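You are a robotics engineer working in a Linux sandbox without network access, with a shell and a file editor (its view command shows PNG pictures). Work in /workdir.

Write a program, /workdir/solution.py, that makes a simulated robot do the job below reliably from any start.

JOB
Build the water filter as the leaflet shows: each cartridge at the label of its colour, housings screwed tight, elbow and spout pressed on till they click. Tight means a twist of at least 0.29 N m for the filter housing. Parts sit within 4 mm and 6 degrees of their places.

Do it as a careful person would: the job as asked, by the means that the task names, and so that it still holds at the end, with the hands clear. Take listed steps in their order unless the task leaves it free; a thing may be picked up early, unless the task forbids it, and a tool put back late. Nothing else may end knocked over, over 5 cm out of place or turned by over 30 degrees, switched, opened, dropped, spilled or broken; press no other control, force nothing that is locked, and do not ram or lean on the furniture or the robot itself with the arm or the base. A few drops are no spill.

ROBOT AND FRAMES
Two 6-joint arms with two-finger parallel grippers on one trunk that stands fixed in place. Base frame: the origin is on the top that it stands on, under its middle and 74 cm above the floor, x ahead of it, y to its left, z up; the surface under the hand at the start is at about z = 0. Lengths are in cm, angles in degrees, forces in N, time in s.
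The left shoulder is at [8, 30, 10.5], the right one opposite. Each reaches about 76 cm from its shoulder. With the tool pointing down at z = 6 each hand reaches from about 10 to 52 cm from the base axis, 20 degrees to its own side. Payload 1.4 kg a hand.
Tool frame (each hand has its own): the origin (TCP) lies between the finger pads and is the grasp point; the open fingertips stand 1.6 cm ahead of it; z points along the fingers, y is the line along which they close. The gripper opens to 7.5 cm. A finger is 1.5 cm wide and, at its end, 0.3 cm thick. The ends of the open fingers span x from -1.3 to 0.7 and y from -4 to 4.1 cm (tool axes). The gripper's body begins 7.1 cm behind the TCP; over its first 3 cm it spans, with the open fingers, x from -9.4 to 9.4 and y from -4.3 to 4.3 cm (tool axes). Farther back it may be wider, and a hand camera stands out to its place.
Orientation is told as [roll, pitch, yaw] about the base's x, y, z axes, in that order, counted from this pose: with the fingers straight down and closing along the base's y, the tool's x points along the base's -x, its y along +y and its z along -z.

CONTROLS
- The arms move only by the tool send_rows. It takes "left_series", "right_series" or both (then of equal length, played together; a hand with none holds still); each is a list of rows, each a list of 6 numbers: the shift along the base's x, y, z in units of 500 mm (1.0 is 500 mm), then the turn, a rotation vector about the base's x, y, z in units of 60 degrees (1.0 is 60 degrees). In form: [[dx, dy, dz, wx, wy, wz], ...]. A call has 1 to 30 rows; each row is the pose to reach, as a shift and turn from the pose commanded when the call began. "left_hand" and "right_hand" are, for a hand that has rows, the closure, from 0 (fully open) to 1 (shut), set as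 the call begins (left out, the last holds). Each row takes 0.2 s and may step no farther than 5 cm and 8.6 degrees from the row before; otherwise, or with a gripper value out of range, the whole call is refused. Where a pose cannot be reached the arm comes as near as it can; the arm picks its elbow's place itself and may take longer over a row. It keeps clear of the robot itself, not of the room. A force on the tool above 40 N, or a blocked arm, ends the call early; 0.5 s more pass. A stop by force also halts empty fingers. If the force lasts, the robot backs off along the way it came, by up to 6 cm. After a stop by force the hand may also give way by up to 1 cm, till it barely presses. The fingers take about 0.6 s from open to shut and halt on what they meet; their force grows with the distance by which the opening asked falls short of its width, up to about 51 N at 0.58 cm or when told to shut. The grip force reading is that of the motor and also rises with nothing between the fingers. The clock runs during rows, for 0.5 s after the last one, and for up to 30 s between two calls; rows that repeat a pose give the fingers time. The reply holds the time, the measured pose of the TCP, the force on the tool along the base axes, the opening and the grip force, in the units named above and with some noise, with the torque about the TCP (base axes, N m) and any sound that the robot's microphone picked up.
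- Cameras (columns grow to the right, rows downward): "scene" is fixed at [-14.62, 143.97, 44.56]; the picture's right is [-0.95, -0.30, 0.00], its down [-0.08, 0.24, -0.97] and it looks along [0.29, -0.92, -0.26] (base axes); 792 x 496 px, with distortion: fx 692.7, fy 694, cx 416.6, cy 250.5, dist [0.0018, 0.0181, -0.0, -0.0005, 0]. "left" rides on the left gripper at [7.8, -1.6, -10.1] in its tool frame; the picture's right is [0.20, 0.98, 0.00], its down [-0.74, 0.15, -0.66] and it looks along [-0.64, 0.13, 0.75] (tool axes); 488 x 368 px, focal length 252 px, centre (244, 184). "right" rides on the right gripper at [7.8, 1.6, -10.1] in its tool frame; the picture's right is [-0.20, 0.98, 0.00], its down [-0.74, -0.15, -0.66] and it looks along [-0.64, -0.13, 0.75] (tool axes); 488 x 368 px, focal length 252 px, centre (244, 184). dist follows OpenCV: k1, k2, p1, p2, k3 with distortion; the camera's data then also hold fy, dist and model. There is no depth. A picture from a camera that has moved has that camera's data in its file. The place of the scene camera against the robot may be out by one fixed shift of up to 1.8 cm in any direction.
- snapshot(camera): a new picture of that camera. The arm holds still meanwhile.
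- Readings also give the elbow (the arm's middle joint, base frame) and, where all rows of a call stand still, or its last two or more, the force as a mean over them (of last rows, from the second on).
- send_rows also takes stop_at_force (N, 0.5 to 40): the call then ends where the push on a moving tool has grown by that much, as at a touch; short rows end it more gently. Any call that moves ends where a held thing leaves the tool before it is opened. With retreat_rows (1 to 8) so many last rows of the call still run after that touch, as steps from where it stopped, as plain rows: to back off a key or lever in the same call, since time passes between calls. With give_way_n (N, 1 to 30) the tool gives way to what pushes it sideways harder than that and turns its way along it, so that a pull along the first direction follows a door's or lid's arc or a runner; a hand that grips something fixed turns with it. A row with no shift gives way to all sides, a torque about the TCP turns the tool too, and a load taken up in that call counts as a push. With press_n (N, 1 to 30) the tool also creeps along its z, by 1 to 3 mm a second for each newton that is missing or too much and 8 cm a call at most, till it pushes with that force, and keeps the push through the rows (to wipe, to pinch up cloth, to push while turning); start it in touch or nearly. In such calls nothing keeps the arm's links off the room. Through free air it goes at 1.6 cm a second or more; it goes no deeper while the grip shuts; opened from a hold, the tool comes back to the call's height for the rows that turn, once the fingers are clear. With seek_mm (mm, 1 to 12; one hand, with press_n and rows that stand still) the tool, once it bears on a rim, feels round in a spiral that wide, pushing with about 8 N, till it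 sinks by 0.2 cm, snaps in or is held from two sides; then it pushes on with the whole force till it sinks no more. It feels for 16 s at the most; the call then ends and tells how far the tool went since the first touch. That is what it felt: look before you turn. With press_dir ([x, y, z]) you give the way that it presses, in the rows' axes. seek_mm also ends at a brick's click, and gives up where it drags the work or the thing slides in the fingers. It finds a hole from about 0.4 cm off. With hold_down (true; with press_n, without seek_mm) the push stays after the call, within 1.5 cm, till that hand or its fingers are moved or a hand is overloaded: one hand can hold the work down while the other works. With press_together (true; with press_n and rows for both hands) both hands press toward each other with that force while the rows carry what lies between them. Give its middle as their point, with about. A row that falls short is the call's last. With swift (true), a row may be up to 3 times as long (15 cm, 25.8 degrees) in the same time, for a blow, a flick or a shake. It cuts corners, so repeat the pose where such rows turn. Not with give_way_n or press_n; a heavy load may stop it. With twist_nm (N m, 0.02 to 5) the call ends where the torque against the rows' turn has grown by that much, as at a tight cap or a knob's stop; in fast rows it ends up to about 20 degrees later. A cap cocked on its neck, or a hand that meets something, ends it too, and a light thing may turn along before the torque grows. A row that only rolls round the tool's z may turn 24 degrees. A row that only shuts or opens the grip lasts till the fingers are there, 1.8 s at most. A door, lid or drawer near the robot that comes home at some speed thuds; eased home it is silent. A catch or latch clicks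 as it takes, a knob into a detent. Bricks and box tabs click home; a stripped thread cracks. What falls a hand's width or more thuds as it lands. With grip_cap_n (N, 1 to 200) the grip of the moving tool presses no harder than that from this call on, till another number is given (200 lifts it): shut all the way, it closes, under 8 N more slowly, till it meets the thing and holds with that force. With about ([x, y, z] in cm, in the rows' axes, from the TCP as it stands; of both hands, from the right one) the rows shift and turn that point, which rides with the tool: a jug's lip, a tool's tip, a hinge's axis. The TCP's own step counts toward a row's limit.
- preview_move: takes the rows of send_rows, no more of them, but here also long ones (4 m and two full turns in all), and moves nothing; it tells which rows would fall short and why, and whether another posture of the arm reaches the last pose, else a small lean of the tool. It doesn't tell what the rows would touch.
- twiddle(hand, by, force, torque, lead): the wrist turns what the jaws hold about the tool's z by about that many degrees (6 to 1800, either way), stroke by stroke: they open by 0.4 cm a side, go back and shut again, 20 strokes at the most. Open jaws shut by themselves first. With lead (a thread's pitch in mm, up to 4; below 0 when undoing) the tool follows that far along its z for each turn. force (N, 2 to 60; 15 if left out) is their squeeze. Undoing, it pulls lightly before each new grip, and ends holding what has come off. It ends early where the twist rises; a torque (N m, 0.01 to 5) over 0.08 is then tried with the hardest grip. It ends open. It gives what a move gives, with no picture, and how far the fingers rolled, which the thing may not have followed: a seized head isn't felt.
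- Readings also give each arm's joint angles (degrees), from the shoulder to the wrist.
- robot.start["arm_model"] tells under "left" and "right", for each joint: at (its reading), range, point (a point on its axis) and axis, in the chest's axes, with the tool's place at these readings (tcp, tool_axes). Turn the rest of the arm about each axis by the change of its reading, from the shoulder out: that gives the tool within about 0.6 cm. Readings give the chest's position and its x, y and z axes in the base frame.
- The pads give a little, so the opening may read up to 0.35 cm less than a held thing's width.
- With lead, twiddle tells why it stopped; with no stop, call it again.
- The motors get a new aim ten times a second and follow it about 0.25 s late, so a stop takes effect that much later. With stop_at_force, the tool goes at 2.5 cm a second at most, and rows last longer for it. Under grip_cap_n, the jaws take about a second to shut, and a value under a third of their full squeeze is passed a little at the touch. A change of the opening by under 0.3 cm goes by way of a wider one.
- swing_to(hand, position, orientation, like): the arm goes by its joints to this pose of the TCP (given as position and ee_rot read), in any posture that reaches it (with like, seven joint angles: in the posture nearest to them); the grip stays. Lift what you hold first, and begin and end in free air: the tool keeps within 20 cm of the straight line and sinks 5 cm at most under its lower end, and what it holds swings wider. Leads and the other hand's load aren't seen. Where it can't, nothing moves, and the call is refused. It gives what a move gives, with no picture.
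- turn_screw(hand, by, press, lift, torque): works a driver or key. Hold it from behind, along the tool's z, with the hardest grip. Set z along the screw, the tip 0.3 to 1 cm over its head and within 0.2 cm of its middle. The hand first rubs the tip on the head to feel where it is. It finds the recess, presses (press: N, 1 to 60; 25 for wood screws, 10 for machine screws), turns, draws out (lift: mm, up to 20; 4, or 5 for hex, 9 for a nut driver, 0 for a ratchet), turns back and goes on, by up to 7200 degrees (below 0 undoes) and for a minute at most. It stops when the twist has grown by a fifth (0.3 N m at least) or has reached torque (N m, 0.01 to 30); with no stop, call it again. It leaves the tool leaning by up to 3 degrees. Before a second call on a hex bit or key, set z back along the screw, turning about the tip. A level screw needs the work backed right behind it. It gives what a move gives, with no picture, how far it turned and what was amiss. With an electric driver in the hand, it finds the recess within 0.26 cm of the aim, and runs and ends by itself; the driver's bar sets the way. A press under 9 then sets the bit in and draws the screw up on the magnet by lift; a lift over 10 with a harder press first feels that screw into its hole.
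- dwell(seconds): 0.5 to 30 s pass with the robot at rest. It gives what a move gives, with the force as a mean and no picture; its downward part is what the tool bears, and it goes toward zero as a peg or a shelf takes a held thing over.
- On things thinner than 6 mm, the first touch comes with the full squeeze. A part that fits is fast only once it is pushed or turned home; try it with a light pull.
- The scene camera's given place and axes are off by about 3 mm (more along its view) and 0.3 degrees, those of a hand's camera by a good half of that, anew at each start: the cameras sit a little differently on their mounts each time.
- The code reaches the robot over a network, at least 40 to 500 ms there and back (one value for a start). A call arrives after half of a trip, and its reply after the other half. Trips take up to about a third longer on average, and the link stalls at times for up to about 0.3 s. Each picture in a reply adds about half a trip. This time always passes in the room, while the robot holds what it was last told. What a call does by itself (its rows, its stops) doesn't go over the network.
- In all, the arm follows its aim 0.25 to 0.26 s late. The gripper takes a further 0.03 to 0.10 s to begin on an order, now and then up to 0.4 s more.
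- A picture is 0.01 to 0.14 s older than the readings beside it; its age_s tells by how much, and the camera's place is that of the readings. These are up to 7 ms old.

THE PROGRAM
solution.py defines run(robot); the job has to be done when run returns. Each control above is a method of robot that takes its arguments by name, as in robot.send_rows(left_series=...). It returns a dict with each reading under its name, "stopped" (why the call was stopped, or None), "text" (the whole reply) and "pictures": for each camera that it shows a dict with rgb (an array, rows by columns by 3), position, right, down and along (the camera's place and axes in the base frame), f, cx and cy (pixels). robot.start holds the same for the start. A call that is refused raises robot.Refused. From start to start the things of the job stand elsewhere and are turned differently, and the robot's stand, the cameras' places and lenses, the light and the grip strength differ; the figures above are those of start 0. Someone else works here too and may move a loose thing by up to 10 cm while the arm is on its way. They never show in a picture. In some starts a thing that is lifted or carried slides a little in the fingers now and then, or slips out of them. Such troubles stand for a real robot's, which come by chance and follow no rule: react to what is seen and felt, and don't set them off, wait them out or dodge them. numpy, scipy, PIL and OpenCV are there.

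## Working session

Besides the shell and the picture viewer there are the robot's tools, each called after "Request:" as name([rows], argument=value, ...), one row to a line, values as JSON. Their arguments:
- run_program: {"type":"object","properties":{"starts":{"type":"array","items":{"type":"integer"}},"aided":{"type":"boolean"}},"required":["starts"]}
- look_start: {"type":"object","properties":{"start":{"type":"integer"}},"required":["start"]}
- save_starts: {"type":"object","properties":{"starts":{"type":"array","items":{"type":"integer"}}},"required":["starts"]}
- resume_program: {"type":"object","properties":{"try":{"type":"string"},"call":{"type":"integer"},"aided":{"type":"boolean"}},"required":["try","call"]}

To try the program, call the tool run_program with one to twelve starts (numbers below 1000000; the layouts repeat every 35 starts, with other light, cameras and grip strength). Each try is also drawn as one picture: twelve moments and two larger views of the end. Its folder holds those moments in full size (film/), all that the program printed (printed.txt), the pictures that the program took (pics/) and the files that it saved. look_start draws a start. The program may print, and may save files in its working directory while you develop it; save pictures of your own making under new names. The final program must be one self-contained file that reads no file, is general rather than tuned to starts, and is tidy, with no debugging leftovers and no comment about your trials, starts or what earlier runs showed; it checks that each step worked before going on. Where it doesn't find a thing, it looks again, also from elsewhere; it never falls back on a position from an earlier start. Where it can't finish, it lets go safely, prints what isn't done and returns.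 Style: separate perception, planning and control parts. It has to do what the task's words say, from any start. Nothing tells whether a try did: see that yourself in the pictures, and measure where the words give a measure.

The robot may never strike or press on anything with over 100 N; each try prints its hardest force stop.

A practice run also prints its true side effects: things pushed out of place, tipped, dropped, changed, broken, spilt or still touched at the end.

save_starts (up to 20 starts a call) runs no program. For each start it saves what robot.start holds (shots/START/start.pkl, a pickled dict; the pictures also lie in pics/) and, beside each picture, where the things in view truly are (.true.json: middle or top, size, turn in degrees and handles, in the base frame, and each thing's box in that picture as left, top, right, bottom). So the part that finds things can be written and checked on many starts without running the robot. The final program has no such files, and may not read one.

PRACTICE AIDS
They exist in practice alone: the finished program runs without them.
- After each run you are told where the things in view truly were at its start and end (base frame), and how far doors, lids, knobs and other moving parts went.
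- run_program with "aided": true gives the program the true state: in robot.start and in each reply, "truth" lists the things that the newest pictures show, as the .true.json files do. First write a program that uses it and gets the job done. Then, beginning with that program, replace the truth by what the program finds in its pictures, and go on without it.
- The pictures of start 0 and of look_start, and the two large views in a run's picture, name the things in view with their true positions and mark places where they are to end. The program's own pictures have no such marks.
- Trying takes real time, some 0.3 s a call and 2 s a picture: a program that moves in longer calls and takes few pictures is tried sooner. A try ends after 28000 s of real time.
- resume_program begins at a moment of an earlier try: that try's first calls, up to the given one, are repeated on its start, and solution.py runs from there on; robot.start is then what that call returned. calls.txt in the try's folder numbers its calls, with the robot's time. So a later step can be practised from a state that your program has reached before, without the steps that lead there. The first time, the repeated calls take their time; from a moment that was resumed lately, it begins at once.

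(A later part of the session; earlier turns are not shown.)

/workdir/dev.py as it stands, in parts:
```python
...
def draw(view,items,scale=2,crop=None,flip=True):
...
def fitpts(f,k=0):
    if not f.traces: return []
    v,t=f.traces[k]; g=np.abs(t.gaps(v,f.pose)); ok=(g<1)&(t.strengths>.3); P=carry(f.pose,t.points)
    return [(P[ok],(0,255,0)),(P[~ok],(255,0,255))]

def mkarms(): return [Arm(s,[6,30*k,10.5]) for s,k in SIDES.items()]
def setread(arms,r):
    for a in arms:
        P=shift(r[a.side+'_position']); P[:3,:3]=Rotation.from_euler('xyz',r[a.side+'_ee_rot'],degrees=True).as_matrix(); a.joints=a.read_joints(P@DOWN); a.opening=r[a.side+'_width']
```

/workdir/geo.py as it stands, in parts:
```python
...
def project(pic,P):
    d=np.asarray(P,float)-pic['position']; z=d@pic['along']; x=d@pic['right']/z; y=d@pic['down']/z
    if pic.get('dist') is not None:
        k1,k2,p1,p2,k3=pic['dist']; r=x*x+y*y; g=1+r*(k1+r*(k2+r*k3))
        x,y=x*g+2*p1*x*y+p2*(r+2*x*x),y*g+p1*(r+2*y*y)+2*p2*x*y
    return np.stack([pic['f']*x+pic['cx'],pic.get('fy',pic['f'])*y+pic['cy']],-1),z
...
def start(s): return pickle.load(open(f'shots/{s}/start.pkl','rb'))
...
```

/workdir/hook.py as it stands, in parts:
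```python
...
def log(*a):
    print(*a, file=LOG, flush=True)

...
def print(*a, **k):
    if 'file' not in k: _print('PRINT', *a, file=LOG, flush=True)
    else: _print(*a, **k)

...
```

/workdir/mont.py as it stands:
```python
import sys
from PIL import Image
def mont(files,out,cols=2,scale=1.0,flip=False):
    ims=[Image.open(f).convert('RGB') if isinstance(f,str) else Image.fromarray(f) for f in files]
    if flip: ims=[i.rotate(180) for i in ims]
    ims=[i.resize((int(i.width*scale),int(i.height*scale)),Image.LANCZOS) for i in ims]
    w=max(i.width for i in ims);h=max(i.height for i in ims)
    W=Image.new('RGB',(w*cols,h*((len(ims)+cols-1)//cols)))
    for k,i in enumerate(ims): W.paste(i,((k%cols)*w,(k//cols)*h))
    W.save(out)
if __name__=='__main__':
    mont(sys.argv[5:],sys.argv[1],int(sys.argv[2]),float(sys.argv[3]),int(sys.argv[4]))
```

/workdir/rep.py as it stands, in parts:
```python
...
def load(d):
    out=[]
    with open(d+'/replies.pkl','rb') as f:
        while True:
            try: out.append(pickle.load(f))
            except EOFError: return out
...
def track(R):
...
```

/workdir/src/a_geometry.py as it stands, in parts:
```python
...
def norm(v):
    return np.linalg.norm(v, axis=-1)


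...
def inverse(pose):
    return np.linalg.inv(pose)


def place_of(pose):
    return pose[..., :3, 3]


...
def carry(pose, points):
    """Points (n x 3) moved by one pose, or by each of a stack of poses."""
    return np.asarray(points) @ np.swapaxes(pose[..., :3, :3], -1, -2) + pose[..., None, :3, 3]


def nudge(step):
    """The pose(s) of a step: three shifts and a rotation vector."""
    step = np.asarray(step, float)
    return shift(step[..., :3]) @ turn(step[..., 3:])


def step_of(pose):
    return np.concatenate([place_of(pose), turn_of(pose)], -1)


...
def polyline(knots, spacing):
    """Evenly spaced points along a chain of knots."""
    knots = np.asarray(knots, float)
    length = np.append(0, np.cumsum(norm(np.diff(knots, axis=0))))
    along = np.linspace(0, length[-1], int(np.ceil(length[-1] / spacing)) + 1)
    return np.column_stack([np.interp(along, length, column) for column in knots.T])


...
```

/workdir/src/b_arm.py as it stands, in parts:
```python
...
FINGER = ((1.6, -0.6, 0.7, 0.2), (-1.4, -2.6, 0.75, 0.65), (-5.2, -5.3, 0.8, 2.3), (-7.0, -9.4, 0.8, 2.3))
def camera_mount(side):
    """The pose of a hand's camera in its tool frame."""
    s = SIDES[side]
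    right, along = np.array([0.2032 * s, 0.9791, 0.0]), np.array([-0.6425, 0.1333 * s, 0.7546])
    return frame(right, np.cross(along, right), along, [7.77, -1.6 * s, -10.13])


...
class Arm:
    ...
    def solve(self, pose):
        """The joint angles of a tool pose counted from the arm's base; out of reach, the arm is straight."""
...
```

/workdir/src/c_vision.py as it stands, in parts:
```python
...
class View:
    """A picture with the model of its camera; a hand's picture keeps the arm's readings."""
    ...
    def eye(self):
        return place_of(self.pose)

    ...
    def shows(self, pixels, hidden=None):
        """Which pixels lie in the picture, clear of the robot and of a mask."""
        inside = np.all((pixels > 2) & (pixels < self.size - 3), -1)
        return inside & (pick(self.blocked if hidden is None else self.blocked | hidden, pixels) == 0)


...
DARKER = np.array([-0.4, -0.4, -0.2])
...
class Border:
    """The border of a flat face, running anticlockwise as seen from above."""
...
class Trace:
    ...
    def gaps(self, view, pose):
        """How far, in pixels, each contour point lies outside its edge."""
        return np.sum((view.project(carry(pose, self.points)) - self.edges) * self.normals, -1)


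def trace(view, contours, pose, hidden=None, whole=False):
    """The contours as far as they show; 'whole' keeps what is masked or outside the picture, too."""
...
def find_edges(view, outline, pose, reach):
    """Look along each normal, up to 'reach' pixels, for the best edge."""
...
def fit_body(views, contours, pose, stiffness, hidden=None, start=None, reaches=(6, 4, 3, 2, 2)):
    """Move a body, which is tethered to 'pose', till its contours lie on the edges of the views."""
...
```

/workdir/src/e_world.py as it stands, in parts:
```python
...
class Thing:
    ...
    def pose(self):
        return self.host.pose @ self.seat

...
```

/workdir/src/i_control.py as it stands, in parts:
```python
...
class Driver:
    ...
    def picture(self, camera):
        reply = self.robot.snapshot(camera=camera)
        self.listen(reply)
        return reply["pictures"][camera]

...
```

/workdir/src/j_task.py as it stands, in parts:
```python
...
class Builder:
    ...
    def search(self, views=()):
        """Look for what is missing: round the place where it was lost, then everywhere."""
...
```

View /workdir/v/a.png

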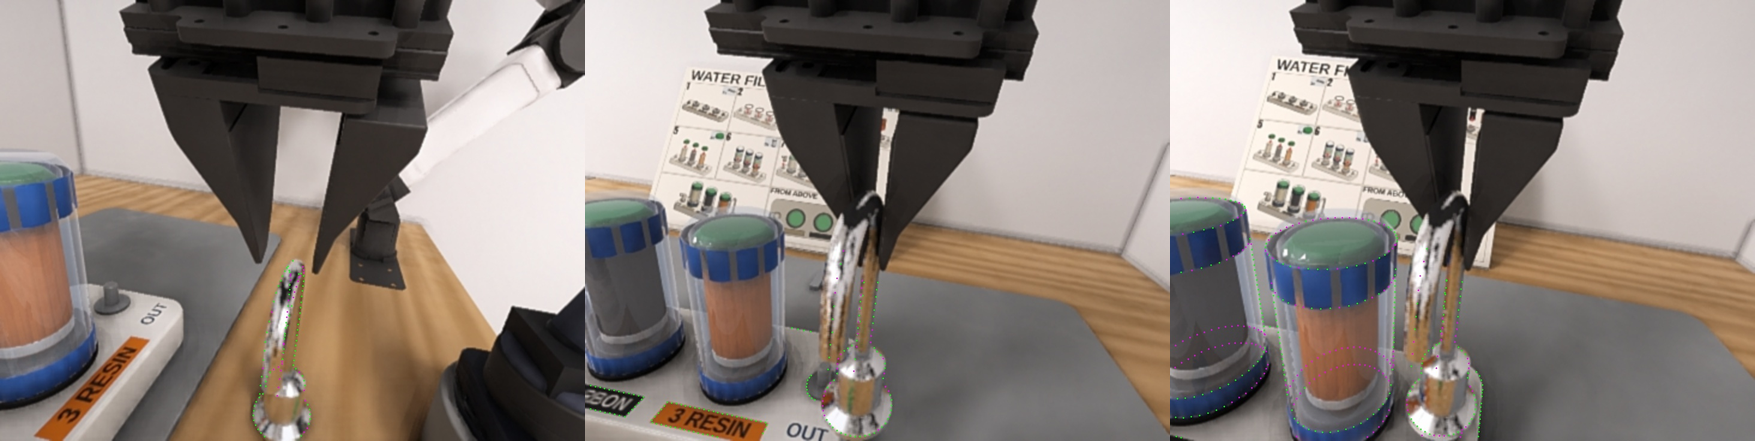

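```bash
cd /workdir && cat tr.py rep.py st.py; python tr.py 014_start9:165:169 014_start12:66:70
```

```text
from rep import *
for a in sys.argv[1:]:
    d,i0,i1=a.split(':')
    for i,s,n,c,q,k,r in track(load('runs/'+d)):
        if int(i0)<=i<=int(i1): print(i,s[0],n,'cmd',c.round(1),'q',q.round(1),r[s+'_joint angles'],[l[:150] for l in r['text'].split('\n') if not l.startswith(('time','left_','right_','chest'))])
from dev import *
def load(d):
    out=[]
    with open(d+'/replies.pkl','rb') as f:
        while True:
            try: out.append(pickle.load(f))
            except EOFError: return out
def rpose(r,s):
    P=shift(r[s+'_position']); P[:3,:3]=Rotation.from_euler('xyz',r[s+'_ee_rot'],degrees=True).as_matrix(); return P@DOWN
def track(R):
    A={a.side:a for a in mkarms()}; cmd={s:rpose(R[0][2],s) for s in A}; o=[]
    for i,(n,k,r) in enumerate(R):
        if n!='send_rows' or isinstance(r,str): continue
        for s in A:
            if s+'_series' in k:
                row=np.array(k[s+'_series'][-1]); c=turn(row[3:]*60)@cmd[s]; c[:3,3]=cmd[s][:3,3]+row[:3]*50; cmd[s]=c
                o.append((i,s,len(k[s+'_series']),A[s].read_joints(c),A[s].read_joints(rpose(r,s)),k,r))
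        if r['stopped']: cmd={s:rpose(r,s) for s in A}
    return o
if __name__=='__main__':
    for d in sys.argv[2:]:
        last={}
        for i,s,n,c,q,k,r in track(load(d)):
            if s in last and i>=int(sys.argv[1]): print(i,s[0],n,'dcmd',c-last[s][0],'dq',q-last[s][1],'lag',c-q)
            last[s]=c,q
import sys,os,pickle
os.chdir('/tmp'); sys.path.insert(0,'/workdir')
src=open('/workdir/solution.py').read()
exec(src); os.chdir('/workdir'); TAP=None
from rep import load
import glob
def state(d,n=None):
    fs=sorted(glob.glob(f'runs/{d}/state_*.pkl'),key=lambda f:int(f.split('_')[-1][:-4]))
    f=fs[0] if n is None else [f for f in fs if int(f.split('_')[-1][:-4])<=n][-1]
    return Un(open(f,'rb')).load()
print=_print
if __name__=='__main__':
    B=state(sys.argv[1],int(sys.argv[2]) if len(sys.argv)>2 else None); W=B.world
    print('board',place_of(W.board.pose),'easel',step_of(W.easel.seat))
    for t in W.things: print(t.kind.name,t.middle,f'yaw {heading(t.pose[:,0]):.0f} tilt {angle_between(axis_of(t.pose),Z):.0f}',end='; ')
    print()
166 r 5 cmd [ 41.4  36.9  77.8  45.2 -23.3  40.9] q [ 41.6  36.1  77.9  45.5 -23.7  41.1] [41.5, 36.1, 0.0, 77.9, 45.5, 113.6, 41.1] ["right joints allow a turn about the tool's z of: [70.0, -160.0]"]
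167 r 3 cmd [ 41.1  37.7  77.1  44.2 -23.2  40.6] q [ 41.3  37.   77.5  44.5 -23.6  41. ] [41.3, 36.9, 0.0, 77.6, 44.5, 113.6, 41.0] ["right joints allow a turn about the tool's z of: [70.0, -160.0]"]
168 r 3 cmd [ 41.1  37.7  77.1  44.2 -23.2  40.6] q [ 41.2  36.9  77.1  44.  -23.6  40.3] [41.2, 36.9, 0.0, 77.1, 44.0, 113.6, 40.3] ["right joints allow a turn about the tool's z of: [70.0, -160.0]"]
169 r 3 cmd [ 41.1  37.7  77.1  44.2 -23.2  40.6] q [ 41.2  37.1  77.1  44.1 -23.6  40.5] [41.2, 37.1, 0.0, 77.1, 44.2, 113.6, 40.5] ["right joints allow a turn about the tool's z of: [70.0, -160.0]"]
66 r 5 cmd [53.2 42.4 67.6 50.8 -1.   6.2] q [53.4 41.6 67.8 50.9 -1.3  6.7] [53.4, 41.5, 0.0, 67.9, 50.7, 91.3, 6.6] ["right joints allow a turn about the tool's z of: [110.0, -130.0]"]
67 r 3 cmd [53.1 43.3 66.9 49.9 -0.9  6.2] q [53.4 42.6 67.4 50.4 -1.3  6.7] [53.4, 42.6, 0.0, 67.4, 50.4, 91.3, 6.7] ["right joints allow a turn about the tool's z of: [110.0, -120.0]"]
68 r 2 cmd [53.1 43.4 66.9 49.9 -0.8  6.1] q [53.4 42.7 67.2 50.5 -1.3  6.7] [53.4, 42.7, 0.0, 67.3, 50.4, 91.3, 6.7] ["right joints allow a turn about the tool's z of: [110.0, -120.0]"]
69 r 3 cmd [53.1 43.4 66.9 49.9 -0.8  6.1] q [53.1 43.  66.8 50.3 -1.4  6.2] [53.1, 43.0, 0.0, 66.8, 50.2, 91.4, 6.2] ["right joints allow a turn about the tool's z of: [110.0, -120.0]"]
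70 r 5 cmd [52.8 42.2 61.4 55.8 -1.1  5.8] q [52.9 43.  61.9 55.4 -1.2  5.9] [52.9, 43.0, 0.0, 61.9, 55.4, 91.3, 5.9] ["right joints allow a turn about the tool's z of: [110.0, -120.0]"]
```

```bash
cd /workdir && cat > q.py <<'E'
from rep import *
np.set_printoptions(precision=2,suppress=True,linewidth=200)
for d in ['014_start3','014_start9','014_start19','014_start12']:
    T=track(load('runs/'+d)); last={}; G={'close':[], 'open':[]}
    for i,s,n,c,q,k,r in T:
        if s in last and not np.any(k[s+'_series']) and not last[s][3]['stopped']:
            G['close' if k.get(s+'_hand')==1 else 'open'].append((last[s][0]-last[s][1],c-q,np.array(r[s+'_position'])-last[s][3][s+'_position'],s,r['time']-last[s][3]['time'],i))
        last[s]=c,q,k,r
    for g,L in G.items():
        a=np.array([l[0] for l in L]); b=np.array([l[1] for l in L]); m=np.array([norm(l[2]) for l in L])
        print(d,g,len(L),'slope',np.array([np.polyfit(a[:,j],b[:,j],1)[0] for j in range(6)]),'move pct',np.percentile(m,[50,80,95,100]),[ (l[3][0],l[5]) for l in L if norm(l[2])>.3][:8])
E
python q.py
```

```text
014_start3 close 54 slope [0.86 0.86 0.96 1.   0.84 0.74] move pct [0.1  0.18 0.24 0.38] [('l', 312)]
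014_start3 open 36 slope [1.05 0.86 0.97 0.93 0.55 0.95] move pct [0.1  0.24 0.44 0.57] [('l', 59), ('l', 170), ('l', 193), ('l', 375), ('l', 650), ('l', 1150)]
014_start9 close 63 slope [0.79 0.63 0.32 0.52 0.63 0.85] move pct [0.09 0.16 0.24 0.53] [('l', 145), ('r', 168)]
014_start9 open 45 slope [0.5  0.8  0.48 0.45 0.59 0.89] move pct [0.12 0.17 0.3  0.34] [('l', 114), ('l', 158), ('r', 435)]
014_start19 close 44 slope [0.74 0.75 0.7  0.69 0.71 0.76] move pct [0.1  0.15 0.21 0.38] [('l', 222)]
014_start19 open 24 slope [1.06 0.93 0.75 0.44 0.72 1.12] move pct [0.18 0.27 0.36 0.38] [('l', 70), ('l', 143), ('r', 535), ('l', 647)]
014_start12 close 3 slope [ 0.21  0.15 -0.53  0.59  0.95  0.37] move pct [0.22 0.35 0.41 0.43] [('r', 69)]
014_start12 open 4 slope [-1.99  1.34  0.62  0.92  0.86 -0.12] move pct [0.18 0.2  0.21 0.21] []
```

```bash
cd /workdir && sed -n 1,75p src/b_arm.py && cat src/f_detect.py && cat dev.py geo.py | head -60
```

```text
from a_geometry import *
# ======================================================================================
# The robot's body
# ======================================================================================

SIDES = {"left": 1.0, "right": -1.0}
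DOWN = np.diag([-1.0, 1.0, -1.0, 1.0])  # the tool with its fingers straight down
FULL_OPENING = 7.5

# Sections of a finger in the tool frame: z, least x, greatest x, thickness.
FINGER = ((1.6, -0.6, 0.7, 0.2), (-1.4, -2.6, 0.75, 0.65), (-5.2, -5.3, 0.8, 2.3), (-7.0, -9.4, 0.8, 2.3))


def camera_mount(side):
    """The pose of a hand's camera in its tool frame."""
    s = SIDES[side]
    right, along = np.array([0.2032 * s, 0.9791, 0.0]), np.array([-0.6425, 0.1333 * s, 0.7546])
    return frame(right, np.cross(along, right), along, [7.77, -1.6 * s, -10.13])


def gripper_pieces(side, opening):
    """The gripper as convex clouds of points in the tool frame."""
    half, s = opening / 2, SIDES[side]
    pieces = [grid((-9.0, 0.2), (-4.3, 4.3), (-7.0, -9.0)),
              grid((-1.0, 0.7), (s * (half - 3.6), s * half), (-6.4, -7.1))]
    for way in (-1, 1):
        sections = [grid((low, high), (way * half, way * (half + thick)), [z]) for z, low, high, thick in FINGER]
        pieces += [np.vstack(pair) for pair in itertools.pairwise(sections)]
    return pieces


def gripper_balls(opening):
    """The gripper as balls (x, y, z, radius) in the tool frame, with a margin that grows away from the tips."""
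    balls = [(x, y, -7.6, 1.9) for x, y in grid(np.linspace(-8.2, -0.4, 5), np.linspace(-3.1, 3.1, 4))]
    for z in (1.35, 0.8, 0.0, -1.0, -2.2, -3.5, -5.0, -6.4):
        low, high, thick = (np.interp(-z, -np.array(FINGER)[:, 0], column) for column in np.array(FINGER).T[1:])
        across = np.linspace(low + thick / 2 + 0.1, high - thick / 2 - 0.1, 3 if z > -2 else 4)
        balls += [(x, way * (opening + thick) / 2, z, thick / 2 + 0.2 - 0.06 * z) for x, way in grid(across, (-1, 1))]
    return np.array(balls)


class Arm:
    """An arm's state and kinematics as its motors tell them, and the errors by which it truly lies elsewhere."""

    AXES = (Z, Y, Y, Y, -X, Z)
    LINKS = np.array([[2, 0, 0], [0, 0, 26.4], [-6, 0, 24.5], [0, 0, 7.4], [0, 0, 0], [4.4, 0, 16.63]])
    LOW = np.array([-143.0, -86.0, 27.0, -86.0, -86.0, -116.0])
    HIGH = np.array([143.0, 116.0, 170.0, 86.0, 86.0, 116.0])
    # Shift and tilt of the stand, offsets of the joints, their sag per N m, shift and turn of the hand.
    ERROR_SPREAD = np.array([1, 1, 0.7, 0.5, 0.5, 0.01, 1, 1, 1, 3, 3, 3, 0.1, 0.15, 0.4, 0.2, 0.2, 0.4, 0.3, 0.3, 0.3])

    def __init__(self, side, base):
        self.side = side
        self.base = np.asarray(base, float)
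        self.mount = camera_mount(side)
        self.errors = np.zeros(len(self.ERROR_SPREAD))
        self.joints = self.home = np.zeros(6)
        self.opening = FULL_OPENING
        camera = [8.4, -1.7 * SIDES[side], -10.9]
        # Upper arm, elbow, forearm, wrist, gripper motor, camera and its stalk: link, two ends, radius.
        self.limbs = ((1, [0, 0, -19], [0, 0, -5], 4.6), (2, [6, 0, -24.5], [1.5, 0, -21.5], 6.0),
                      (2, [0, 0, -17], [0, 0, 0], 4.2), (3, [-3.5, 0, -7.4], [-6, 0, 0], 4.2),
                      (5, [-4.4, 0, -10], [-4.4, 0, -17], 3.7), (5, camera, np.add(camera, [0.3, 0, -0.3]), 2.3),
                      (5, [-1.5, 0, -12.5], camera, 1.3))

    @property
    def pose(self):
        return self.tool(self.joints)

    def chain(self, joints):
        """The frames at the ends of the six links, counted from the arm's base; the last is the tool's."""
        frames = [np.eye(4)]
        for axis, link, angle in zip(self.AXES, self.LINKS, np.moveaxis(joints, -1, 0)):
            frames.append(frames[-1] @ turn(axis, angle) @ shift(link))
        return frames[1:]
from e_world import *
# ======================================================================================
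# Perception 4: finding things
# ======================================================================================


def find_board(view):
    """The drying board in a picture of the scene camera, by its border and the rings on its rests; or None."""
    rings = [Silhouette(circle(2.9, REST_TOP + 0.2, at), DARKER, 0.5) for at in SEAL_RESTS]
    rings += [Silhouette(circle(1.4, REST_TOP + 0.2, at), REDDER) for at in WASHER_RESTS]
    candidates = shift(grid(np.arange(20, 50, 0.6), np.arange(-45, 45, 0.6), [0]))
    merit = np.zeros(len(candidates))
    for y in (-30, 0, 30):
        near = np.abs(candidates[:, 1, 3] - y) <= 15
        merit[near] = sum(rank_poses(view, contours, shift([35, y, 0]), candidates[near], whole=True)
                          for contours in (BOARD.contours, rings))
    pose = candidates[merit.argmax()]
    fit = fit_body([view], BOARD.contours + rings, pose, tether(pose, [1, 1, 0.5, 0.1, 0.1, 0.2]))
    if fit.support < 0.2:
        return None
    pose = shift(place_of(fit.pose) * [1, 1, 0])
    return Thing(BOARD, Landmark(pose, pose, tether(pose, [1.5, 1.5, 0.02, 0.02, 0.02, 0.3])))


def calibrate_on_board(world, views):
    """Find the arms' errors from how the board's border lies in the hands' pictures."""
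    board, atlas = world.board, world.atlas
    for arm in world.arms:
        own = [view for view in views if view.arm is arm]
        rng = np.random.default_rng(0)
        mean, spread = arm.errors, Arm.ERROR_SPREAD
        for blur in (9, 7, 5, 4, 3):
            trials = mean + spread * rng.standard_normal((500, len(mean)))
            merit = sum(rank_poses(view, BOARD.contours, board.pose, blur=blur, whole=True,
                                   candidates=view.pose @ inverse(arm.tool(view.joints, trials) @ arm.mount) @ board.pose)
                        for view in own)
            best = trials[np.argsort(-merit)[:25]]
            mean, spread = best.mean(0), best.std(0)
        arm.errors = mean
    earlier = list(atlas.sightings)
    for reach in (10, 7, 5, 3):
        atlas.sightings = list(earlier)
        for view in views:
            view.refresh()
            fit = fit_body([view], BOARD.contours, board.pose, tether(board.pose, np.full(6, 0.1 * reach)),
                           reaches=(reach, 0.7 * reach))
            if fit.count > 5:
                atlas.note(board.host, view, fit)
        atlas.adjust((10, 4, 2))
    for view in views:
        view.refresh()


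def colour_casts(world, views):
    """The hue in which each hand's camera shows the grey board."""
    samples = {arm: [] for arm in world.arms}
    for view in views:
        pixels = view.project(carry(world.board.pose, grid(range(-14, 15), range(-40, 41), [BOARD_TOP])))
        logs = np.log(pick(view.rgb, pixels[view.shows(pixels)]) + 10)
        samples[view.arm].append(logs - logs[:, 1:2])
    return {arm: np.median(np.vstack(own), 0) for arm, own in samples.items()}
import sys; sys.path.insert(0,'/workdir/src')
import pickle, glob, json
from j_task import *
from mont import mont
np.set_printoptions(precision=2,suppress=True,linewidth=170)
def tpose(t):
    return shift(t['centre'])@turn(Z,t['yaw'])
def draw(view,items,scale=2,crop=None,flip=True):
    im=cv2.resize(view.rgb.clip(0,255).astype(np.uint8),None,fx=scale,fy=scale,interpolation=cv2.INTER_CUBIC)
    allp=[]
    for pts,col in items:
        if len(pts)==0: continue
        uv=view.project(pts) if pts.shape[-1]==3 else pts
        allp.append(uv)
        for u in uv: cv2.circle(im,(int(round((u[0]+.5)*scale-.5)),int(round((u[1]+.5)*scale-.5))),1,col,-1)
    if crop:
        c=(np.clip(allp[0].mean(0),crop,view.size-crop)*scale).astype(int) if allp else (view.size*scale//2).astype(int); r=int(crop*scale)
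        im=im[c[1]-r:c[1]+r,c[0]-r:c[0]+r]
    return np.ascontiguousarray(im[::-1,::-1] if flip and view.arm else im)
def fitpts(f,k=0):
    if not f.traces: return []
    v,t=f.traces[k]; g=np.abs(t.gaps(v,f.pose)); ok=(g<1)&(t.strengths>.3); P=carry(f.pose,t.points)
    return [(P[ok],(0,255,0)),(P[~ok],(255,0,255))]

def mkarms(): return [Arm(s,[6,30*k,10.5]) for s,k in SIDES.items()]
def setread(arms,r):
    for a in arms:
        P=shift(r[a.side+'_position']); P[:3,:3]=Rotation.from_euler('xyz',r[a.side+'_ee_rot'],degrees=True).as_matrix(); a.joints=a.read_joints(P@DOWN); a.opening=r[a.side+'_width']
import numpy as np, cv2, pickle, json
def project(pic,P):
    d=np.asarray(P,float)-pic['position']; z=d@pic['along']; x=d@pic['right']/z; y=d@pic['down']/z
    if pic.get('dist') is not None:
        k1,k2,p1,p2,k3=pic['dist']; r=x*x+y*y; g=1+r*(k1+r*(k2+r*k3))
        x,y=x*g+2*p1*x*y+p2*(r+2*x*x),y*g+p1*(r+2*y*y)+2*p2*x*y
    return np.stack([pic['f']*x+pic['cx'],pic.get('fy',pic['f'])*y+pic['cy']],-1),z
def ortho(pic,xr,yr,z,res):
    xs=np.arange(xr[1],xr[0],-1/res); ys=np.arange(yr[1],yr[0],-1/res)
    P=np.stack([*np.meshgrid(xs,ys,indexing='ij'),np.full((len(xs),len(ys)),z)],-1)
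    uv,d=project(pic,P); uv[d<0]=-9
    return cv2.remap(pic['rgb'],uv.astype(np.float32),None,cv2.INTER_CUBIC)
def truth(s): return json.load(open(f'shots/{s}/pics/000_scene.true.json'))['things']
def start(s): return pickle.load(open(f'shots/{s}/start.pkl','rb'))
def anchor(s):
    T=truth(s); return [t for t in T if 'washer' in t['name']][0]['centre'][0],[t for t in T if 'seal' in t['name']][0]['centre'][1]-23.5
```

```bash
cd /workdir && cat > q.py <<'E'
from dev import *
import geo
ims=[]
for s,k in ((3,0),(9,1)):
    A=mkarms(); r=geo.start(s); setread(A,r); a=A[k]; v=View(r['pictures'][a.side],a)
    h=a.opening/2
    P=np.vstack([polyline(np.array([[ (lo,hi)[i],w*(h+t*j),z] for z,lo,hi,t in FINGER]),.5) for w in (-1,1) for i in (0,1) for j in (0,1)])
    v.rgb=255*(v.rgb/255)**.6
    ims.append(draw(v,[(carry(a.pose,P),(255,0,0))],3)[100:800,150:1320])
mont(ims,'v/a.png',2,.75)
E
python q.py
```

```text
(no output)
```

View /workdir/v/a.png

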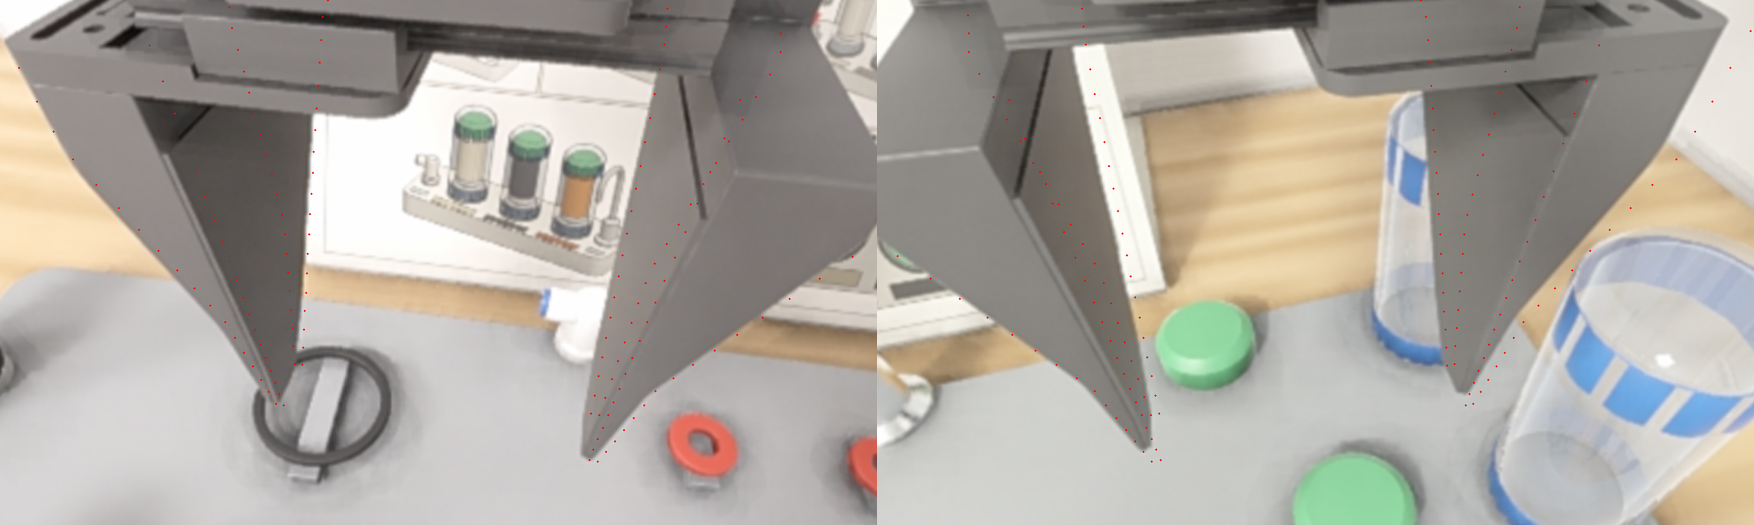

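```bash
cd /workdir && cat > fing.py <<'E'
from dev import *
import geo
from scipy.optimize import least_squares
V=[]
for s in range(40):
    A=mkarms(); r=geo.start(s); setread(A,r)
    for a in A: V.append((s,a,View(r['pictures'][a.side],a)))
ZI=[-4.5,-2.5,-1.0,0.3]; ZO=[0.3,-0.8,-1.6,-3,-5]
def line(p):
    return np.array([[x,0,z] for x,z in zip(p[:4],ZI)]+[[p[4],0,p[5]],[p[6],0,p[5]],[p[6],p[7],p[5]]]+[[.75,t,z] for t,z in zip(p[8:],ZO)])
def cont(p,a,op=7.5):
    L=line(p); t=np.concatenate([np.linspace(i,i+1,n,endpoint=False)+.5/n for i,n in enumerate([6,5,4,4,3,1,4,4,3,5,6])]); L=np.column_stack([np.interp(t,np.arange(len(L)),c) for c in L.T])
    return [Border(carry(inverse(camera_mount(a.side)),((L+[0,op/2,0])*[1,w,1])[::-w]),DARKER) for w in (-1,1)]
p=np.array([-4.8,-3.4,-2.3,-1.45,-.6,1.6,.7,.2,.35,.5,.7,1.3,2.2]); p0=p.copy()
K=np.diag(1/np.array([.17,.17,.3,.17,.17,.17])**2)
for it in range(7):
    F=[fit_body([v],cont(p,a),v.pose,K,reaches=(14,10,7,4,3,2)) for s,a,v in V]
    S=np.array([step_of(inverse(v.pose)@f.pose) for f,(s,a,v) in zip(F,V)])
    print(it,'sup',np.percentile([f.support for f in F],[0,10,50]),'mean',S[::2].mean(0)[:3],S[1::2].mean(0)[:3],'std',S.std(0))
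    H=np.eye(len(p))/.3**2; g=H@(p-p0)
    for f,(s,a,v),st in zip(F,V,S):
        t=trace(v,cont(p,a),f.pose,whole=True); find_edges(v,t,f.pose,3); gap=t.gaps(v,f.pose); w=t.strengths/(1+gap**2/.5)*v.shows(t.edges)/.64
        Jp=[]
        for j in range(len(p)):
            P=np.vstack([c.line for c in cont(p+.01*np.eye(len(p))[j],a)]); Jp.append((np.sum((v.project(carry(f.pose,P))-t.edges)*t.normals,1)-gap)/.01)
        Jp=np.array(Jp); Jc=np.vstack([(t.gaps(v,f.pose@nudge(.01*np.eye(6)))-gap)/.01,np.ones(len(gap))])
        Kc=np.diag([*np.diag(K),1/.16]); C=np.linalg.inv((Jc*w)@Jc.T+Kc); Bm=(Jp*w)@Jc.T
        H=H+(Jp*w)@Jp.T-Bm@C@Bm.T; g=g+(Jp*w)@gap-Bm@C@((Jc*w)@gap+Kc@np.append(st,0))
    p=p-np.linalg.solve(H,g)
print(line(p).round(2).tolist())
for s in (3,9,12,19): print(s,[place_of(camera_mount(a.side)@inverse(v.pose)@f.pose@inverse(camera_mount(a.side))) for f,(t,a,v) in zip(F,V) if t==s])
w=np.argsort([f.support for f in F])[[0,40]]
mont([draw(V[i][2],fitpts(F[i]),2)[60:500] for i in w],'v/a.png',2,.8)
E
python fing.py
```

```text
0 sup [0.6  0.65 0.72] mean [-0.    0.04 -0.11] [ 0.01  0.04 -0.1 ] std [0.09 0.1  0.17 0.04 0.03 0.17]
1 sup [0.69 0.79 0.87] mean [ 0.   -0.04 -0.11] [ 0.   -0.04 -0.08] std [0.09 0.1  0.17 0.03 0.04 0.19]
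2 sup [0.7  0.8  0.89] mean [ 0.   -0.05 -0.09] [ 0.   -0.05 -0.05] std [0.09 0.1  0.17 0.04 0.05 0.18]
3 sup [0.7  0.81 0.89] mean [ 0.   -0.05 -0.08] [ 0.   -0.05 -0.04] std [0.09 0.1  0.17 0.04 0.05 0.18]
4 sup [0.7  0.81 0.89] mean [ 0.   -0.04 -0.08] [ 0.   -0.04 -0.04] std [0.09 0.1  0.17 0.04 0.05 0.17]
5 sup [0.71 0.81 0.89] mean [ 0.   -0.04 -0.08] [ 0.   -0.04 -0.04] std [0.09 0.1  0.18 0.04 0.05 0.17]
6 sup [0.7  0.81 0.89] mean [ 0.   -0.04 -0.08] [ 0.   -0.04 -0.04] std [0.09 0.1  0.17 0.04 0.05 0.17]
[[-4.43, 0.0, -4.5], [-3.54, 0.0, -2.5], [-2.48, 0.0, -1.0], [-1.59, 0.0, 0.3], [-0.5, 0.0, 1.48], [0.56, 0.0, 1.48], [0.56, 0.24, 1.48], [0.75, 0.31, 0.3], [0.75, 0.5, -0.8], [0.75, 0.68, -1.6], [0.75, 1.28, -3.0], [0.75, 2.11, -5.0]]
3 [array([0.09, 0.14, 0.15]), array([0.04, 0.03, 0.03])]
9 [array([ 0.29,  0.1 , -0.21]), array([-0.06,  0.17, -0.1 ])]
12 [array([-0.13,  0.1 ,  0.12]), array([0.01, 0.1 , 0.23])]
19 [array([-0.09, -0.01,  0.15]), array([ 0.01,  0.07, -0.06])]
```

```bash
cd /workdir
cat src/g2_find.py; d=runs/014_start12/pics; ls $d | sed -n 20,40p | tr '\n' ' '
```

```text
from g_track import *
# ======================================================================================
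# Perception 6: finding things anywhere on the table
# ======================================================================================


def ramp(values, start, end):
    return np.clip((values - start) / (end - start), 0, 1)


def colour_maps(world, view):
    """How much each pixel looks like each colour, judged against the board under the same light."""
    logs = np.log(view.rgb + 10)
    ground = view.project(carry(world.board.pose, grid(range(-30, 31, 2), range(-56, 57, 2), [0])))
    light = logs.mean(2)
    light -= np.median(np.append(pick(light, ground[view.shows(ground)]), np.median(light)))
    red, _, blue = np.moveaxis(logs - logs[..., 1:2] - world.casts[view.arm], 2, 0)
    grey = ramp(np.maximum(np.abs(red), np.abs(blue + 0.01)), 0.16, 0.08)
    return {"white": ramp(light, 0.12, 0.3) * grey, "black": ramp(light, -0.35, -0.7) * grey,
            "cream": ramp(light, 0.0, 0.25) * ramp(blue, -0.27, -0.2),
            "orange": ramp(blue, -0.5, -0.7), "green": ramp(red, -0.15, -0.35) * ramp(blue, -0.1, -0.25),
            "red": ramp(red + blue, 0.15, 0.4), "blue": np.sqrt(ramp(blue - red, 0.04, 0.4)),
            "shiny": ramp(cv2.morphologyEx(light, cv2.MORPH_GRADIENT, np.ones((3, 3))), 0.06, 0.2) * grey}


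MARKINGS = {  # points of each thing that show a colour
    MANIFOLD: {"white": grid(np.linspace(-15, 15, 8), (-2, 4), [0]), "orange": grid((6, 8.4, 10.8), [-4], [0]),
               "black": grid((-2.5, 0, 2.5), [-4], [0])},
    HOUSING: {"blue": lathe([(2.6, 0.7), (2.6, 9.8)], count=10)},
    **{kind: {kind.name.split()[0]: lathe([(1.2, 1.8), (1.2, 4), (1.2, 6.2)], count=6)} for kind in CARTRIDGES},
    CAP: {"green": circle(1.8, 1.0, count=10)}, WASHER: {"red": circle(1.0, 0.25, count=8)},
    SEAL: {"black": circle(2.65, 0.25, count=16)}, SPOUT: {"shiny": lathe([(1.6, 0.4), (0.9, 3.1)], count=8)},
    ELBOW: {"white": grid((0, -1.2), [0], [2.35])}}


def stances(kind):
    """The ways in which a thing may rest on even ground with its middle over the origin: standing, and lying."""
    if kind is MANIFOLD:
        return [shift(Z * MANIFOLD_DEPTH) @ turn(Z, np.arange(0, 360, 5))]
    if kind in (SEAL, WASHER):
        return [shift([0 * Z, (REST_TOP - BOARD_TOP) * Z])]
    laid = turn(Z, np.arange(0, 180, 15)) @ shift(Z * kind.radius) @ turn(Y, 90) @ shift(-Z * kind.height / 2)
    return [turn(Z, np.arange(0, 360, 10) if kind is ELBOW else [0])] + [laid] * kind.may_lie


class Space:
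    """The space over the table as small cubes, and the colours that some views show in them."""
    SIZE = 0.5

    def __init__(self, world, views):
        self.world, self.views = world, views
        self.maps = [{name: np.uint8(255 * image) for name, image in colour_maps(world, view).items()} for view in views]
        x, y, _ = place_of(world.board.pose)
        self.ground = np.stack(np.meshgrid(np.arange(-4, x + 38, self.SIZE), np.arange(y - 60, y + 62, self.SIZE), 0.0,
                                           indexing="ij"), -1)[:, :, 0]
        self.ground[..., 2] = np.minimum(world.floor(self.ground), BOARD_TOP)
        self.free = np.min([solid.distance(self.ground + 2 * Z) for solid in world.fixtures()], 0) > 0.5
        cubes = self.ground + Z * np.arange(0.25, 13, self.SIZE)[:, None, None, None]
        self.shape = cubes.shape[:-1]
        self.sight = []
        for view in views:
            pixels = view.project(cubes.reshape(-1, 3))
            seen = np.flatnonzero(view.shows(pixels) & (norm(cubes.reshape(-1, 3) - view.eye) < 65))
            columns, rows = np.round(pixels[seen]).astype(np.int32).T
            self.sight.append((seen.astype(np.int32), rows * np.int32(view.size[0]) + columns))

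    def votes(self, colour, masks):
        """For each cube, the share of the views in which it has this colour."""
        total, count = np.zeros((2, np.prod(self.shape)), np.float32)
        for maps, mask, (cubes, pixels) in zip(self.maps, masks, self.sight):
            image = np.float32(maps[colour]) / 255
            patches = cv2.dilate(image, np.ones((3, 3))) - 0.8 * cv2.blur(image, (91, 91))
            total[cubes] += (np.maximum(patches, 0) * (1 - mask)).ravel()[pixels]
            count[cubes] += (1 - mask).ravel()[pixels]
        return (total / (count + 0.7)).reshape(self.shape)

    def candidates(self, kind, count):
        """The poses at which a thing's markings find most of their colours, with that share; the best first."""
        known = [self.world.easel] + [thing for thing in self.world.things if kind is not MANIFOLD]
        masks = [view.cover([solid.cloud() for thing in known for solid in thing.solids()], 2) for view in self.views]
        votes = {colour: self.votes(colour, masks) / len(MARKINGS[kind]) for colour in MARKINGS[kind]}
        taken = [norm((self.ground - thing.middle)[..., :2]) < thing.kind.radius for thing in self.world.loose()]
        free, found = self.free & ~np.any(taken, 0), []
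        for poses in stances(kind):
            merit = np.zeros((len(poses), *self.shape[1:]), np.float32)
            for colour, points in MARKINGS[kind].items():
                for own, offsets in zip(merit, np.round(carry(poses, points) / self.SIZE - 0.5 * Z).astype(int)):
                    for x, y, z in offsets:
                        own += np.roll(votes[colour][np.clip(z, 0, self.shape[0] - 1)], (-x, -y), (0, 1)) / len(points)
            best, merit = merit.argmax(0), merit.max(0) * free
            for _ in range(count):
                at = np.unravel_index(merit.argmax(), merit.shape)
                found.append((merit[at], shift(self.ground[at]) @ poses[best[at]]))
                merit[norm(self.ground - self.ground[at]) < min(kind.radius + 1.5, 5)] = 0
        return sorted((pair for pair in found if pair[0] > 0.12), key=lambda pair: -pair[0])


def showing(views, thing):
    """The views that show a thing from near enough."""
    corners = np.vstack([solid.cloud() for solid in thing.solids()])
    return [view for view in views
            if norm(thing.middle - view.eye) < 60 and view.shows(view.project(corners)).mean() > 0.2]


def fit_all(world, views, thing, spread, reaches=(5, 3, 2)):
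    """Fit a thing to all views that show it."""
    views = showing(views, thing)
    return fit_body(views, thing.kind.contours, thing.pose, leash(thing.kind, thing.pose, spread),
                    [world.hidden(view, thing) for view in views], reaches=reaches)


def examine(world, views, kind, pose):
    """The best fit of a thing that may be near this pose, turned round, or leaning on the board's edge."""
    thing = Thing(kind, world.landmark(kind, pose))
    views, middle = showing(views, thing), thing.middle
    masks = [world.hidden(view, thing) for view in views]
    yaws = {ELBOW: range(0, 360, 30), SPOUT: range(0, 360, 15), HOUSING: (0, 180) if lying(pose) else [0]}.get(kind, [0])
    starts, fits = [], []
    for rest, yaw in itertools.product([pose] if kind is MANIFOLD or lying(pose) else world.rests(kind, pose, 1.5), yaws):
        start = rest if kind is SPOUT else shift((middle - carry(rest, [Z * kind.height / 2])[0]) * [1, 1, 0]) @ rest
        start = about(middle, turn(Z, yaw)) @ start if lying(pose) else start @ turn(Z, yaw)
        trials = around(start, 1.5, 11)
        merit = sum((rank_poses(view, kind.contours, start, trials, mask) for view, mask in zip(views, masks)),
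                    np.zeros(len(trials)))
        starts.append((merit.max(), trials[merit.argmax()]))
    for _, start in sorted(starts, key=lambda pair: -pair[0])[:12]:
        for reaches in ((6, 4), (3, 2)):
            mark = world.landmark(kind, start)
            fit = fit_body(views, kind.contours, mark.expected, mark.stiffness, masks, start, reaches)
            start = fit.pose
        fits.append(fit)
    return max(fits, key=lambda fit: fit.count * fit.support)


def find_easel(world, views):
    """The leaflet's stand, which is behind the board."""
    easel = Thing(EASEL, world.board, shift([19, 0, 0]))
    trials = shift(grid(np.arange(-3, 3.1, 0.4), np.arange(-12, 12.1, 0.4), [0])) @ easel.pose
    merit = sum(rank_poses(view, EASEL.contours, easel.pose, trials, whole=True) for view in views)
    easel.rest_on(world.board, trials[merit.argmax()])
    fit = fit_body(views, EASEL.contours, easel.pose, tether(easel.pose, [1, 1, 0.1, 0.3, 0.3, 2]))
    easel.rest_on(world.board, fit.pose)
    return easel


def is_gone(world, views, thing):
    fit = fit_all(world, views, thing, [0.3, 0.3, 0.15, 1, 1, 2])
    return fit.support < 0.25 * thing.kind.clarity and sum(outline.weights.sum() for _, outline in fit.traces) > 40


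def take_stock(world, views):
    """Check what is known against some views, and find in them what is missing."""
    world.easel = world.easel or find_easel(world, views)
    world.glimpsed_at = None
    space = Space(world, views)
    if not world.manifold or is_gone(world, views, world.manifold):
        mounted = [thing for thing in world.things if thing.host is world.manifold]
        world.things = [thing for thing in world.things if thing not in mounted and thing is not world.manifold]
        found = discover(world, space, MANIFOLD)
        if not found:
            world.things += mounted
            return
        world.manifold = found[0]
        for thing in mounted:
            thing.host = world.manifold
        world.things += mounted
    world.things = [thing for thing in world.things if thing is world.manifold or not is_gone(world, views, thing)]
    for step in world.steps:
        if step.part and step.part not in world.things:
            step.part, step.tight, step.clicked = None, False, False
    for step in world.open_steps():
        if step.kind in world.missing() and not step.part and world.lost_at is not None:
            thing = Thing(step.kind, world.manifold, step.seat.copy())
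            fit = fit_all(world, views, thing, [0.15, 0.15, 0.2, 2, 2, 4])
            if fit.support > 0.55 * step.kind.clarity and fit.count > 15 and sits_in(world, fit.pose, step):
                step.part = thing
                world.things.append(thing)
    for least in (0.3, 0.13):
        for kind in MARKINGS:
            discover(world, space, kind, least)
        chart(world, views, [world.manifold] + world.loose())
        if not world.missing():
            break
        space = Space(world, views)


def discover(world, space, kind, least=0.13):
    """Add the missing things of a kind whose colours and outline, taken together, show at least so well."""
    wanted, rated = world.missing().count(kind), []
    for colouring, pose in space.candidates(kind, wanted + 3) if wanted else []:
        if sum(rating > 0.8 * colouring for rating, _ in rated) >= wanted or colouring < least:
            break
        fit = examine(world, space.views, kind, pose)
        thing = Thing(kind, world.landmark(kind, fit.pose))
        rating = colouring * (1.25 * fit.support / kind.clarity - 0.25)
        twins = [pair for pair in rated if norm(pair[1].middle - thing.middle) < 1.7 * kind.radius]
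        if fit.witnesses < 2:
            if fit.witnesses and rating > least and world.glimpsed_at is None:
                world.glimpsed_at = thing.middle
        elif rating > max([least] + [other for other, _ in twins]):
            rated = [pair for pair in rated if pair not in twins] + [(rating, thing)]
    found = [thing for _, thing in sorted(rated, key=lambda pair: -pair[0])[:wanted]]
    world.things += found
    return found
020_left.png 022_left.json 022_left.png 025_left.json 025_left.png 027_left.json 027_left.png 031_right.json 031_right.png 034_right.json 034_right.png 036_right.json 036_right.png 040_right.json 040_right.png 043_right.json 043_right.png 045_right.json 045_right.png 048_right.json 048_right.png 
```

```bash
cd /workdir && cat > crop.py <<'E'
"""crop.py run x y z radius calls... : crops of hand pictures round a point"""
from rep import *
d=sys.argv[1]; P=np.array(sys.argv[2:5],float); rad=float(sys.argv[5]); R=load('runs/'+d); import geo
ims=[]
for a in sys.argv[6:]:
    lo,hi=map(int,(a.split('-')*2)[:2])
    for i in range(lo,min(hi+1,len(R))):
        if R[i][0]!='snapshot': continue
        p=list(R[i][2]['pictures'].values())[0]; im=cv2.imdecode(p['rgb'],1)
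        u,z=geo.project({k:np.array(v) for k,v in p.items() if k not in('rgb',)},P)
        if z<2 or not(0<u[0]<im.shape[1] and 0<u[1]<im.shape[0]): continue
        s=130/(rad*p['f']/z)*(1 if R[i][1]['camera']=='scene' else -1); c=cv2.warpAffine(im,np.array([[s,0,130-s*u[0]],[0,s,130-s*u[1]]]),(260,260),flags=cv2.INTER_CUBIC)
        cv2.putText(c,str(i),(4,16),0,.5,(255,255,0),1); ims.append(c)
mont(ims[:12],'v/a.png',min(6,len(ims)))
E
python crop.py 014_start12 33 -14 5 7 75-125; grep -E "fit seal" runs/014_start12/log.txt | sed -n 13,16p | cut -c1-170
```

```text
   fit seal sup 0.94 n 90 moved [-0.02 -0.13  0.04] turn 0.1 tilt 0.1 at [44.65  9.51  1.69] err [ 0.15  0.01 -0.01] ttilt 0 tyaw -90.0 [1.4, 1.9]
   fit seal sup 0.96 n 92 moved [-0.04  0.04 -0.02] turn 0.0 tilt 0.1 at [44.63  9.65  1.63] err [ 0.13  0.15 -0.07] ttilt 0 tyaw -90.0 [1.4, 1.9]
   fit seal sup 0.86 n 60 moved [-0.08  0.18  0.06] turn 4.3 tilt 4.1 at [44.58  9.78  3.8 ] err [-0.02  0.18  0.1 ] ttilt 2 tyaw -89.0 [3.4, 4.1]
   fit seal sup 0.90 n 63 moved [-0.07  0.06  0.04] turn 2.1 tilt 2.5 at [ 33.58 -13.88   7.58] err [0.08 0.32 0.08] ttilt 2 tyaw -126.0 [7.2, 7.9]
```

View /workdir/v/a.png

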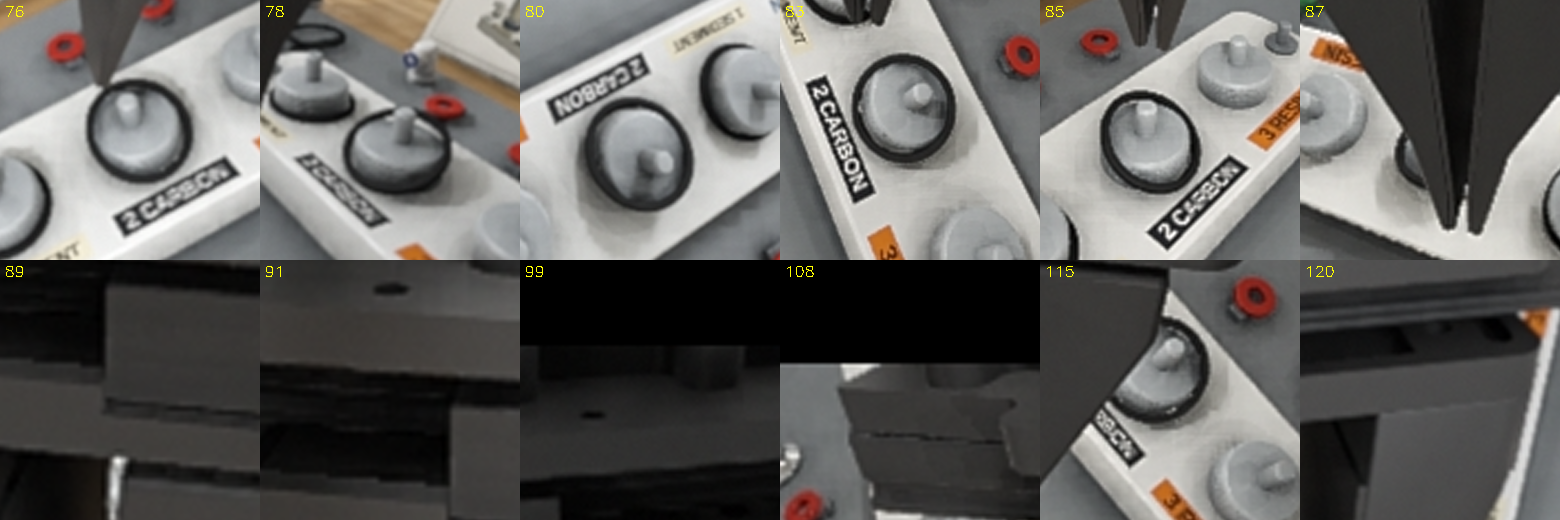

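```bash
cd /workdir && for d in runs/014_*; do echo $d $(stat -c %y $(ls -tr $d/state_* | head -1) | cut -c12-19) $(stat -c %y $d/log.txt | cut -c12-19); done; for d in runs/011_*; do echo -n "$(stat -c %y $d/log.txt | cut -c12-19) "; done; echo; du -sh runs; df -h . | tail -1; python - <<'E'
import re,glob
for f in sorted(glob.glob('runs/01[24]*/log.txt')):
    held=None;n=0;o=[]
    for l in open(f):
        if l.startswith('MOVE'): k=l.split(' left')[0].split(' right')[0][5:]; held=None
        if "hand': 1.0" in l: held=0
        elif "hand': 0" in l or 'stop_at_force' in l: held=None
        m=re.match(r'#(\d+)',l)
        if m: c=m[1]
        if held is not None and l.startswith(f'   fit {k} ') and 'snap' in prev:
            mv=[float(x) for x in re.search(r'moved \[(.*?)\]',l)[1].split()]; t=float(re.search(r'turn (\S+)',l)[1]); d=sum(x*x for x in mv)**.5
            n+=held==1
            if held and (d>.25 or t>5): o.append(f'{c}:{k[:4]} {d:.2f}/{t:.0f}')
            held+=1
        prev=l
    print(f[5:16],n,o)
E
```

```text
runs/014_start12 17:50:40 19:43:19
runs/014_start19 17:50:42 18:39:29
runs/014_start3 17:50:39 19:01:41
runs/014_start9 17:50:54 19:07:50
15:54:12 15:54:41 15:54:33 15:55:15 15:54:50 15:54:44 15:54:40 15:54:16 15:54:15 15:55:03 15:55:15 15:55:09 
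2.3G	runs
/dev/vda        252G  3.9G   78G   5% /
012_start12 3 ['76:seal 0.82/2']
012_start3/ 14 ['332:hous 0.28/4']
012_start6/ 3 []
012_start9/ 37 ['347:hous 0.39/4', '349:hous 0.37/1', '400:hous 0.29/1', '447:hous 0.47/3', '499:hous 0.51/1', '525:hous 0.33/0', '550:hous 0.31/1', '649:hous 0.26/1', '726:hous 0.40/2', '777:hous 0.37/1', '823:hous 0.25/1', '845:hous 0.26/3', '871:hous 0.25/3', '925:hous 0.25/1', '947:hous 0.25/0']
014_start12 2 []
014_start19 22 ['621:elbo 0.29/0', '661:elbo 0.38/0']
014_start3/ 33 ['159:seal 0.29/2', '871:elbo 0.27/0', '897:elbo 0.34/0', '922:elbo 0.28/0', '997:elbo 0.48/2', '1070:elbo 0.33/0', '1094:elbo 0.25/0', '1121:elbo 0.50/0', '1146:elbo 0.30/1']
014_start9/ 40 []
```

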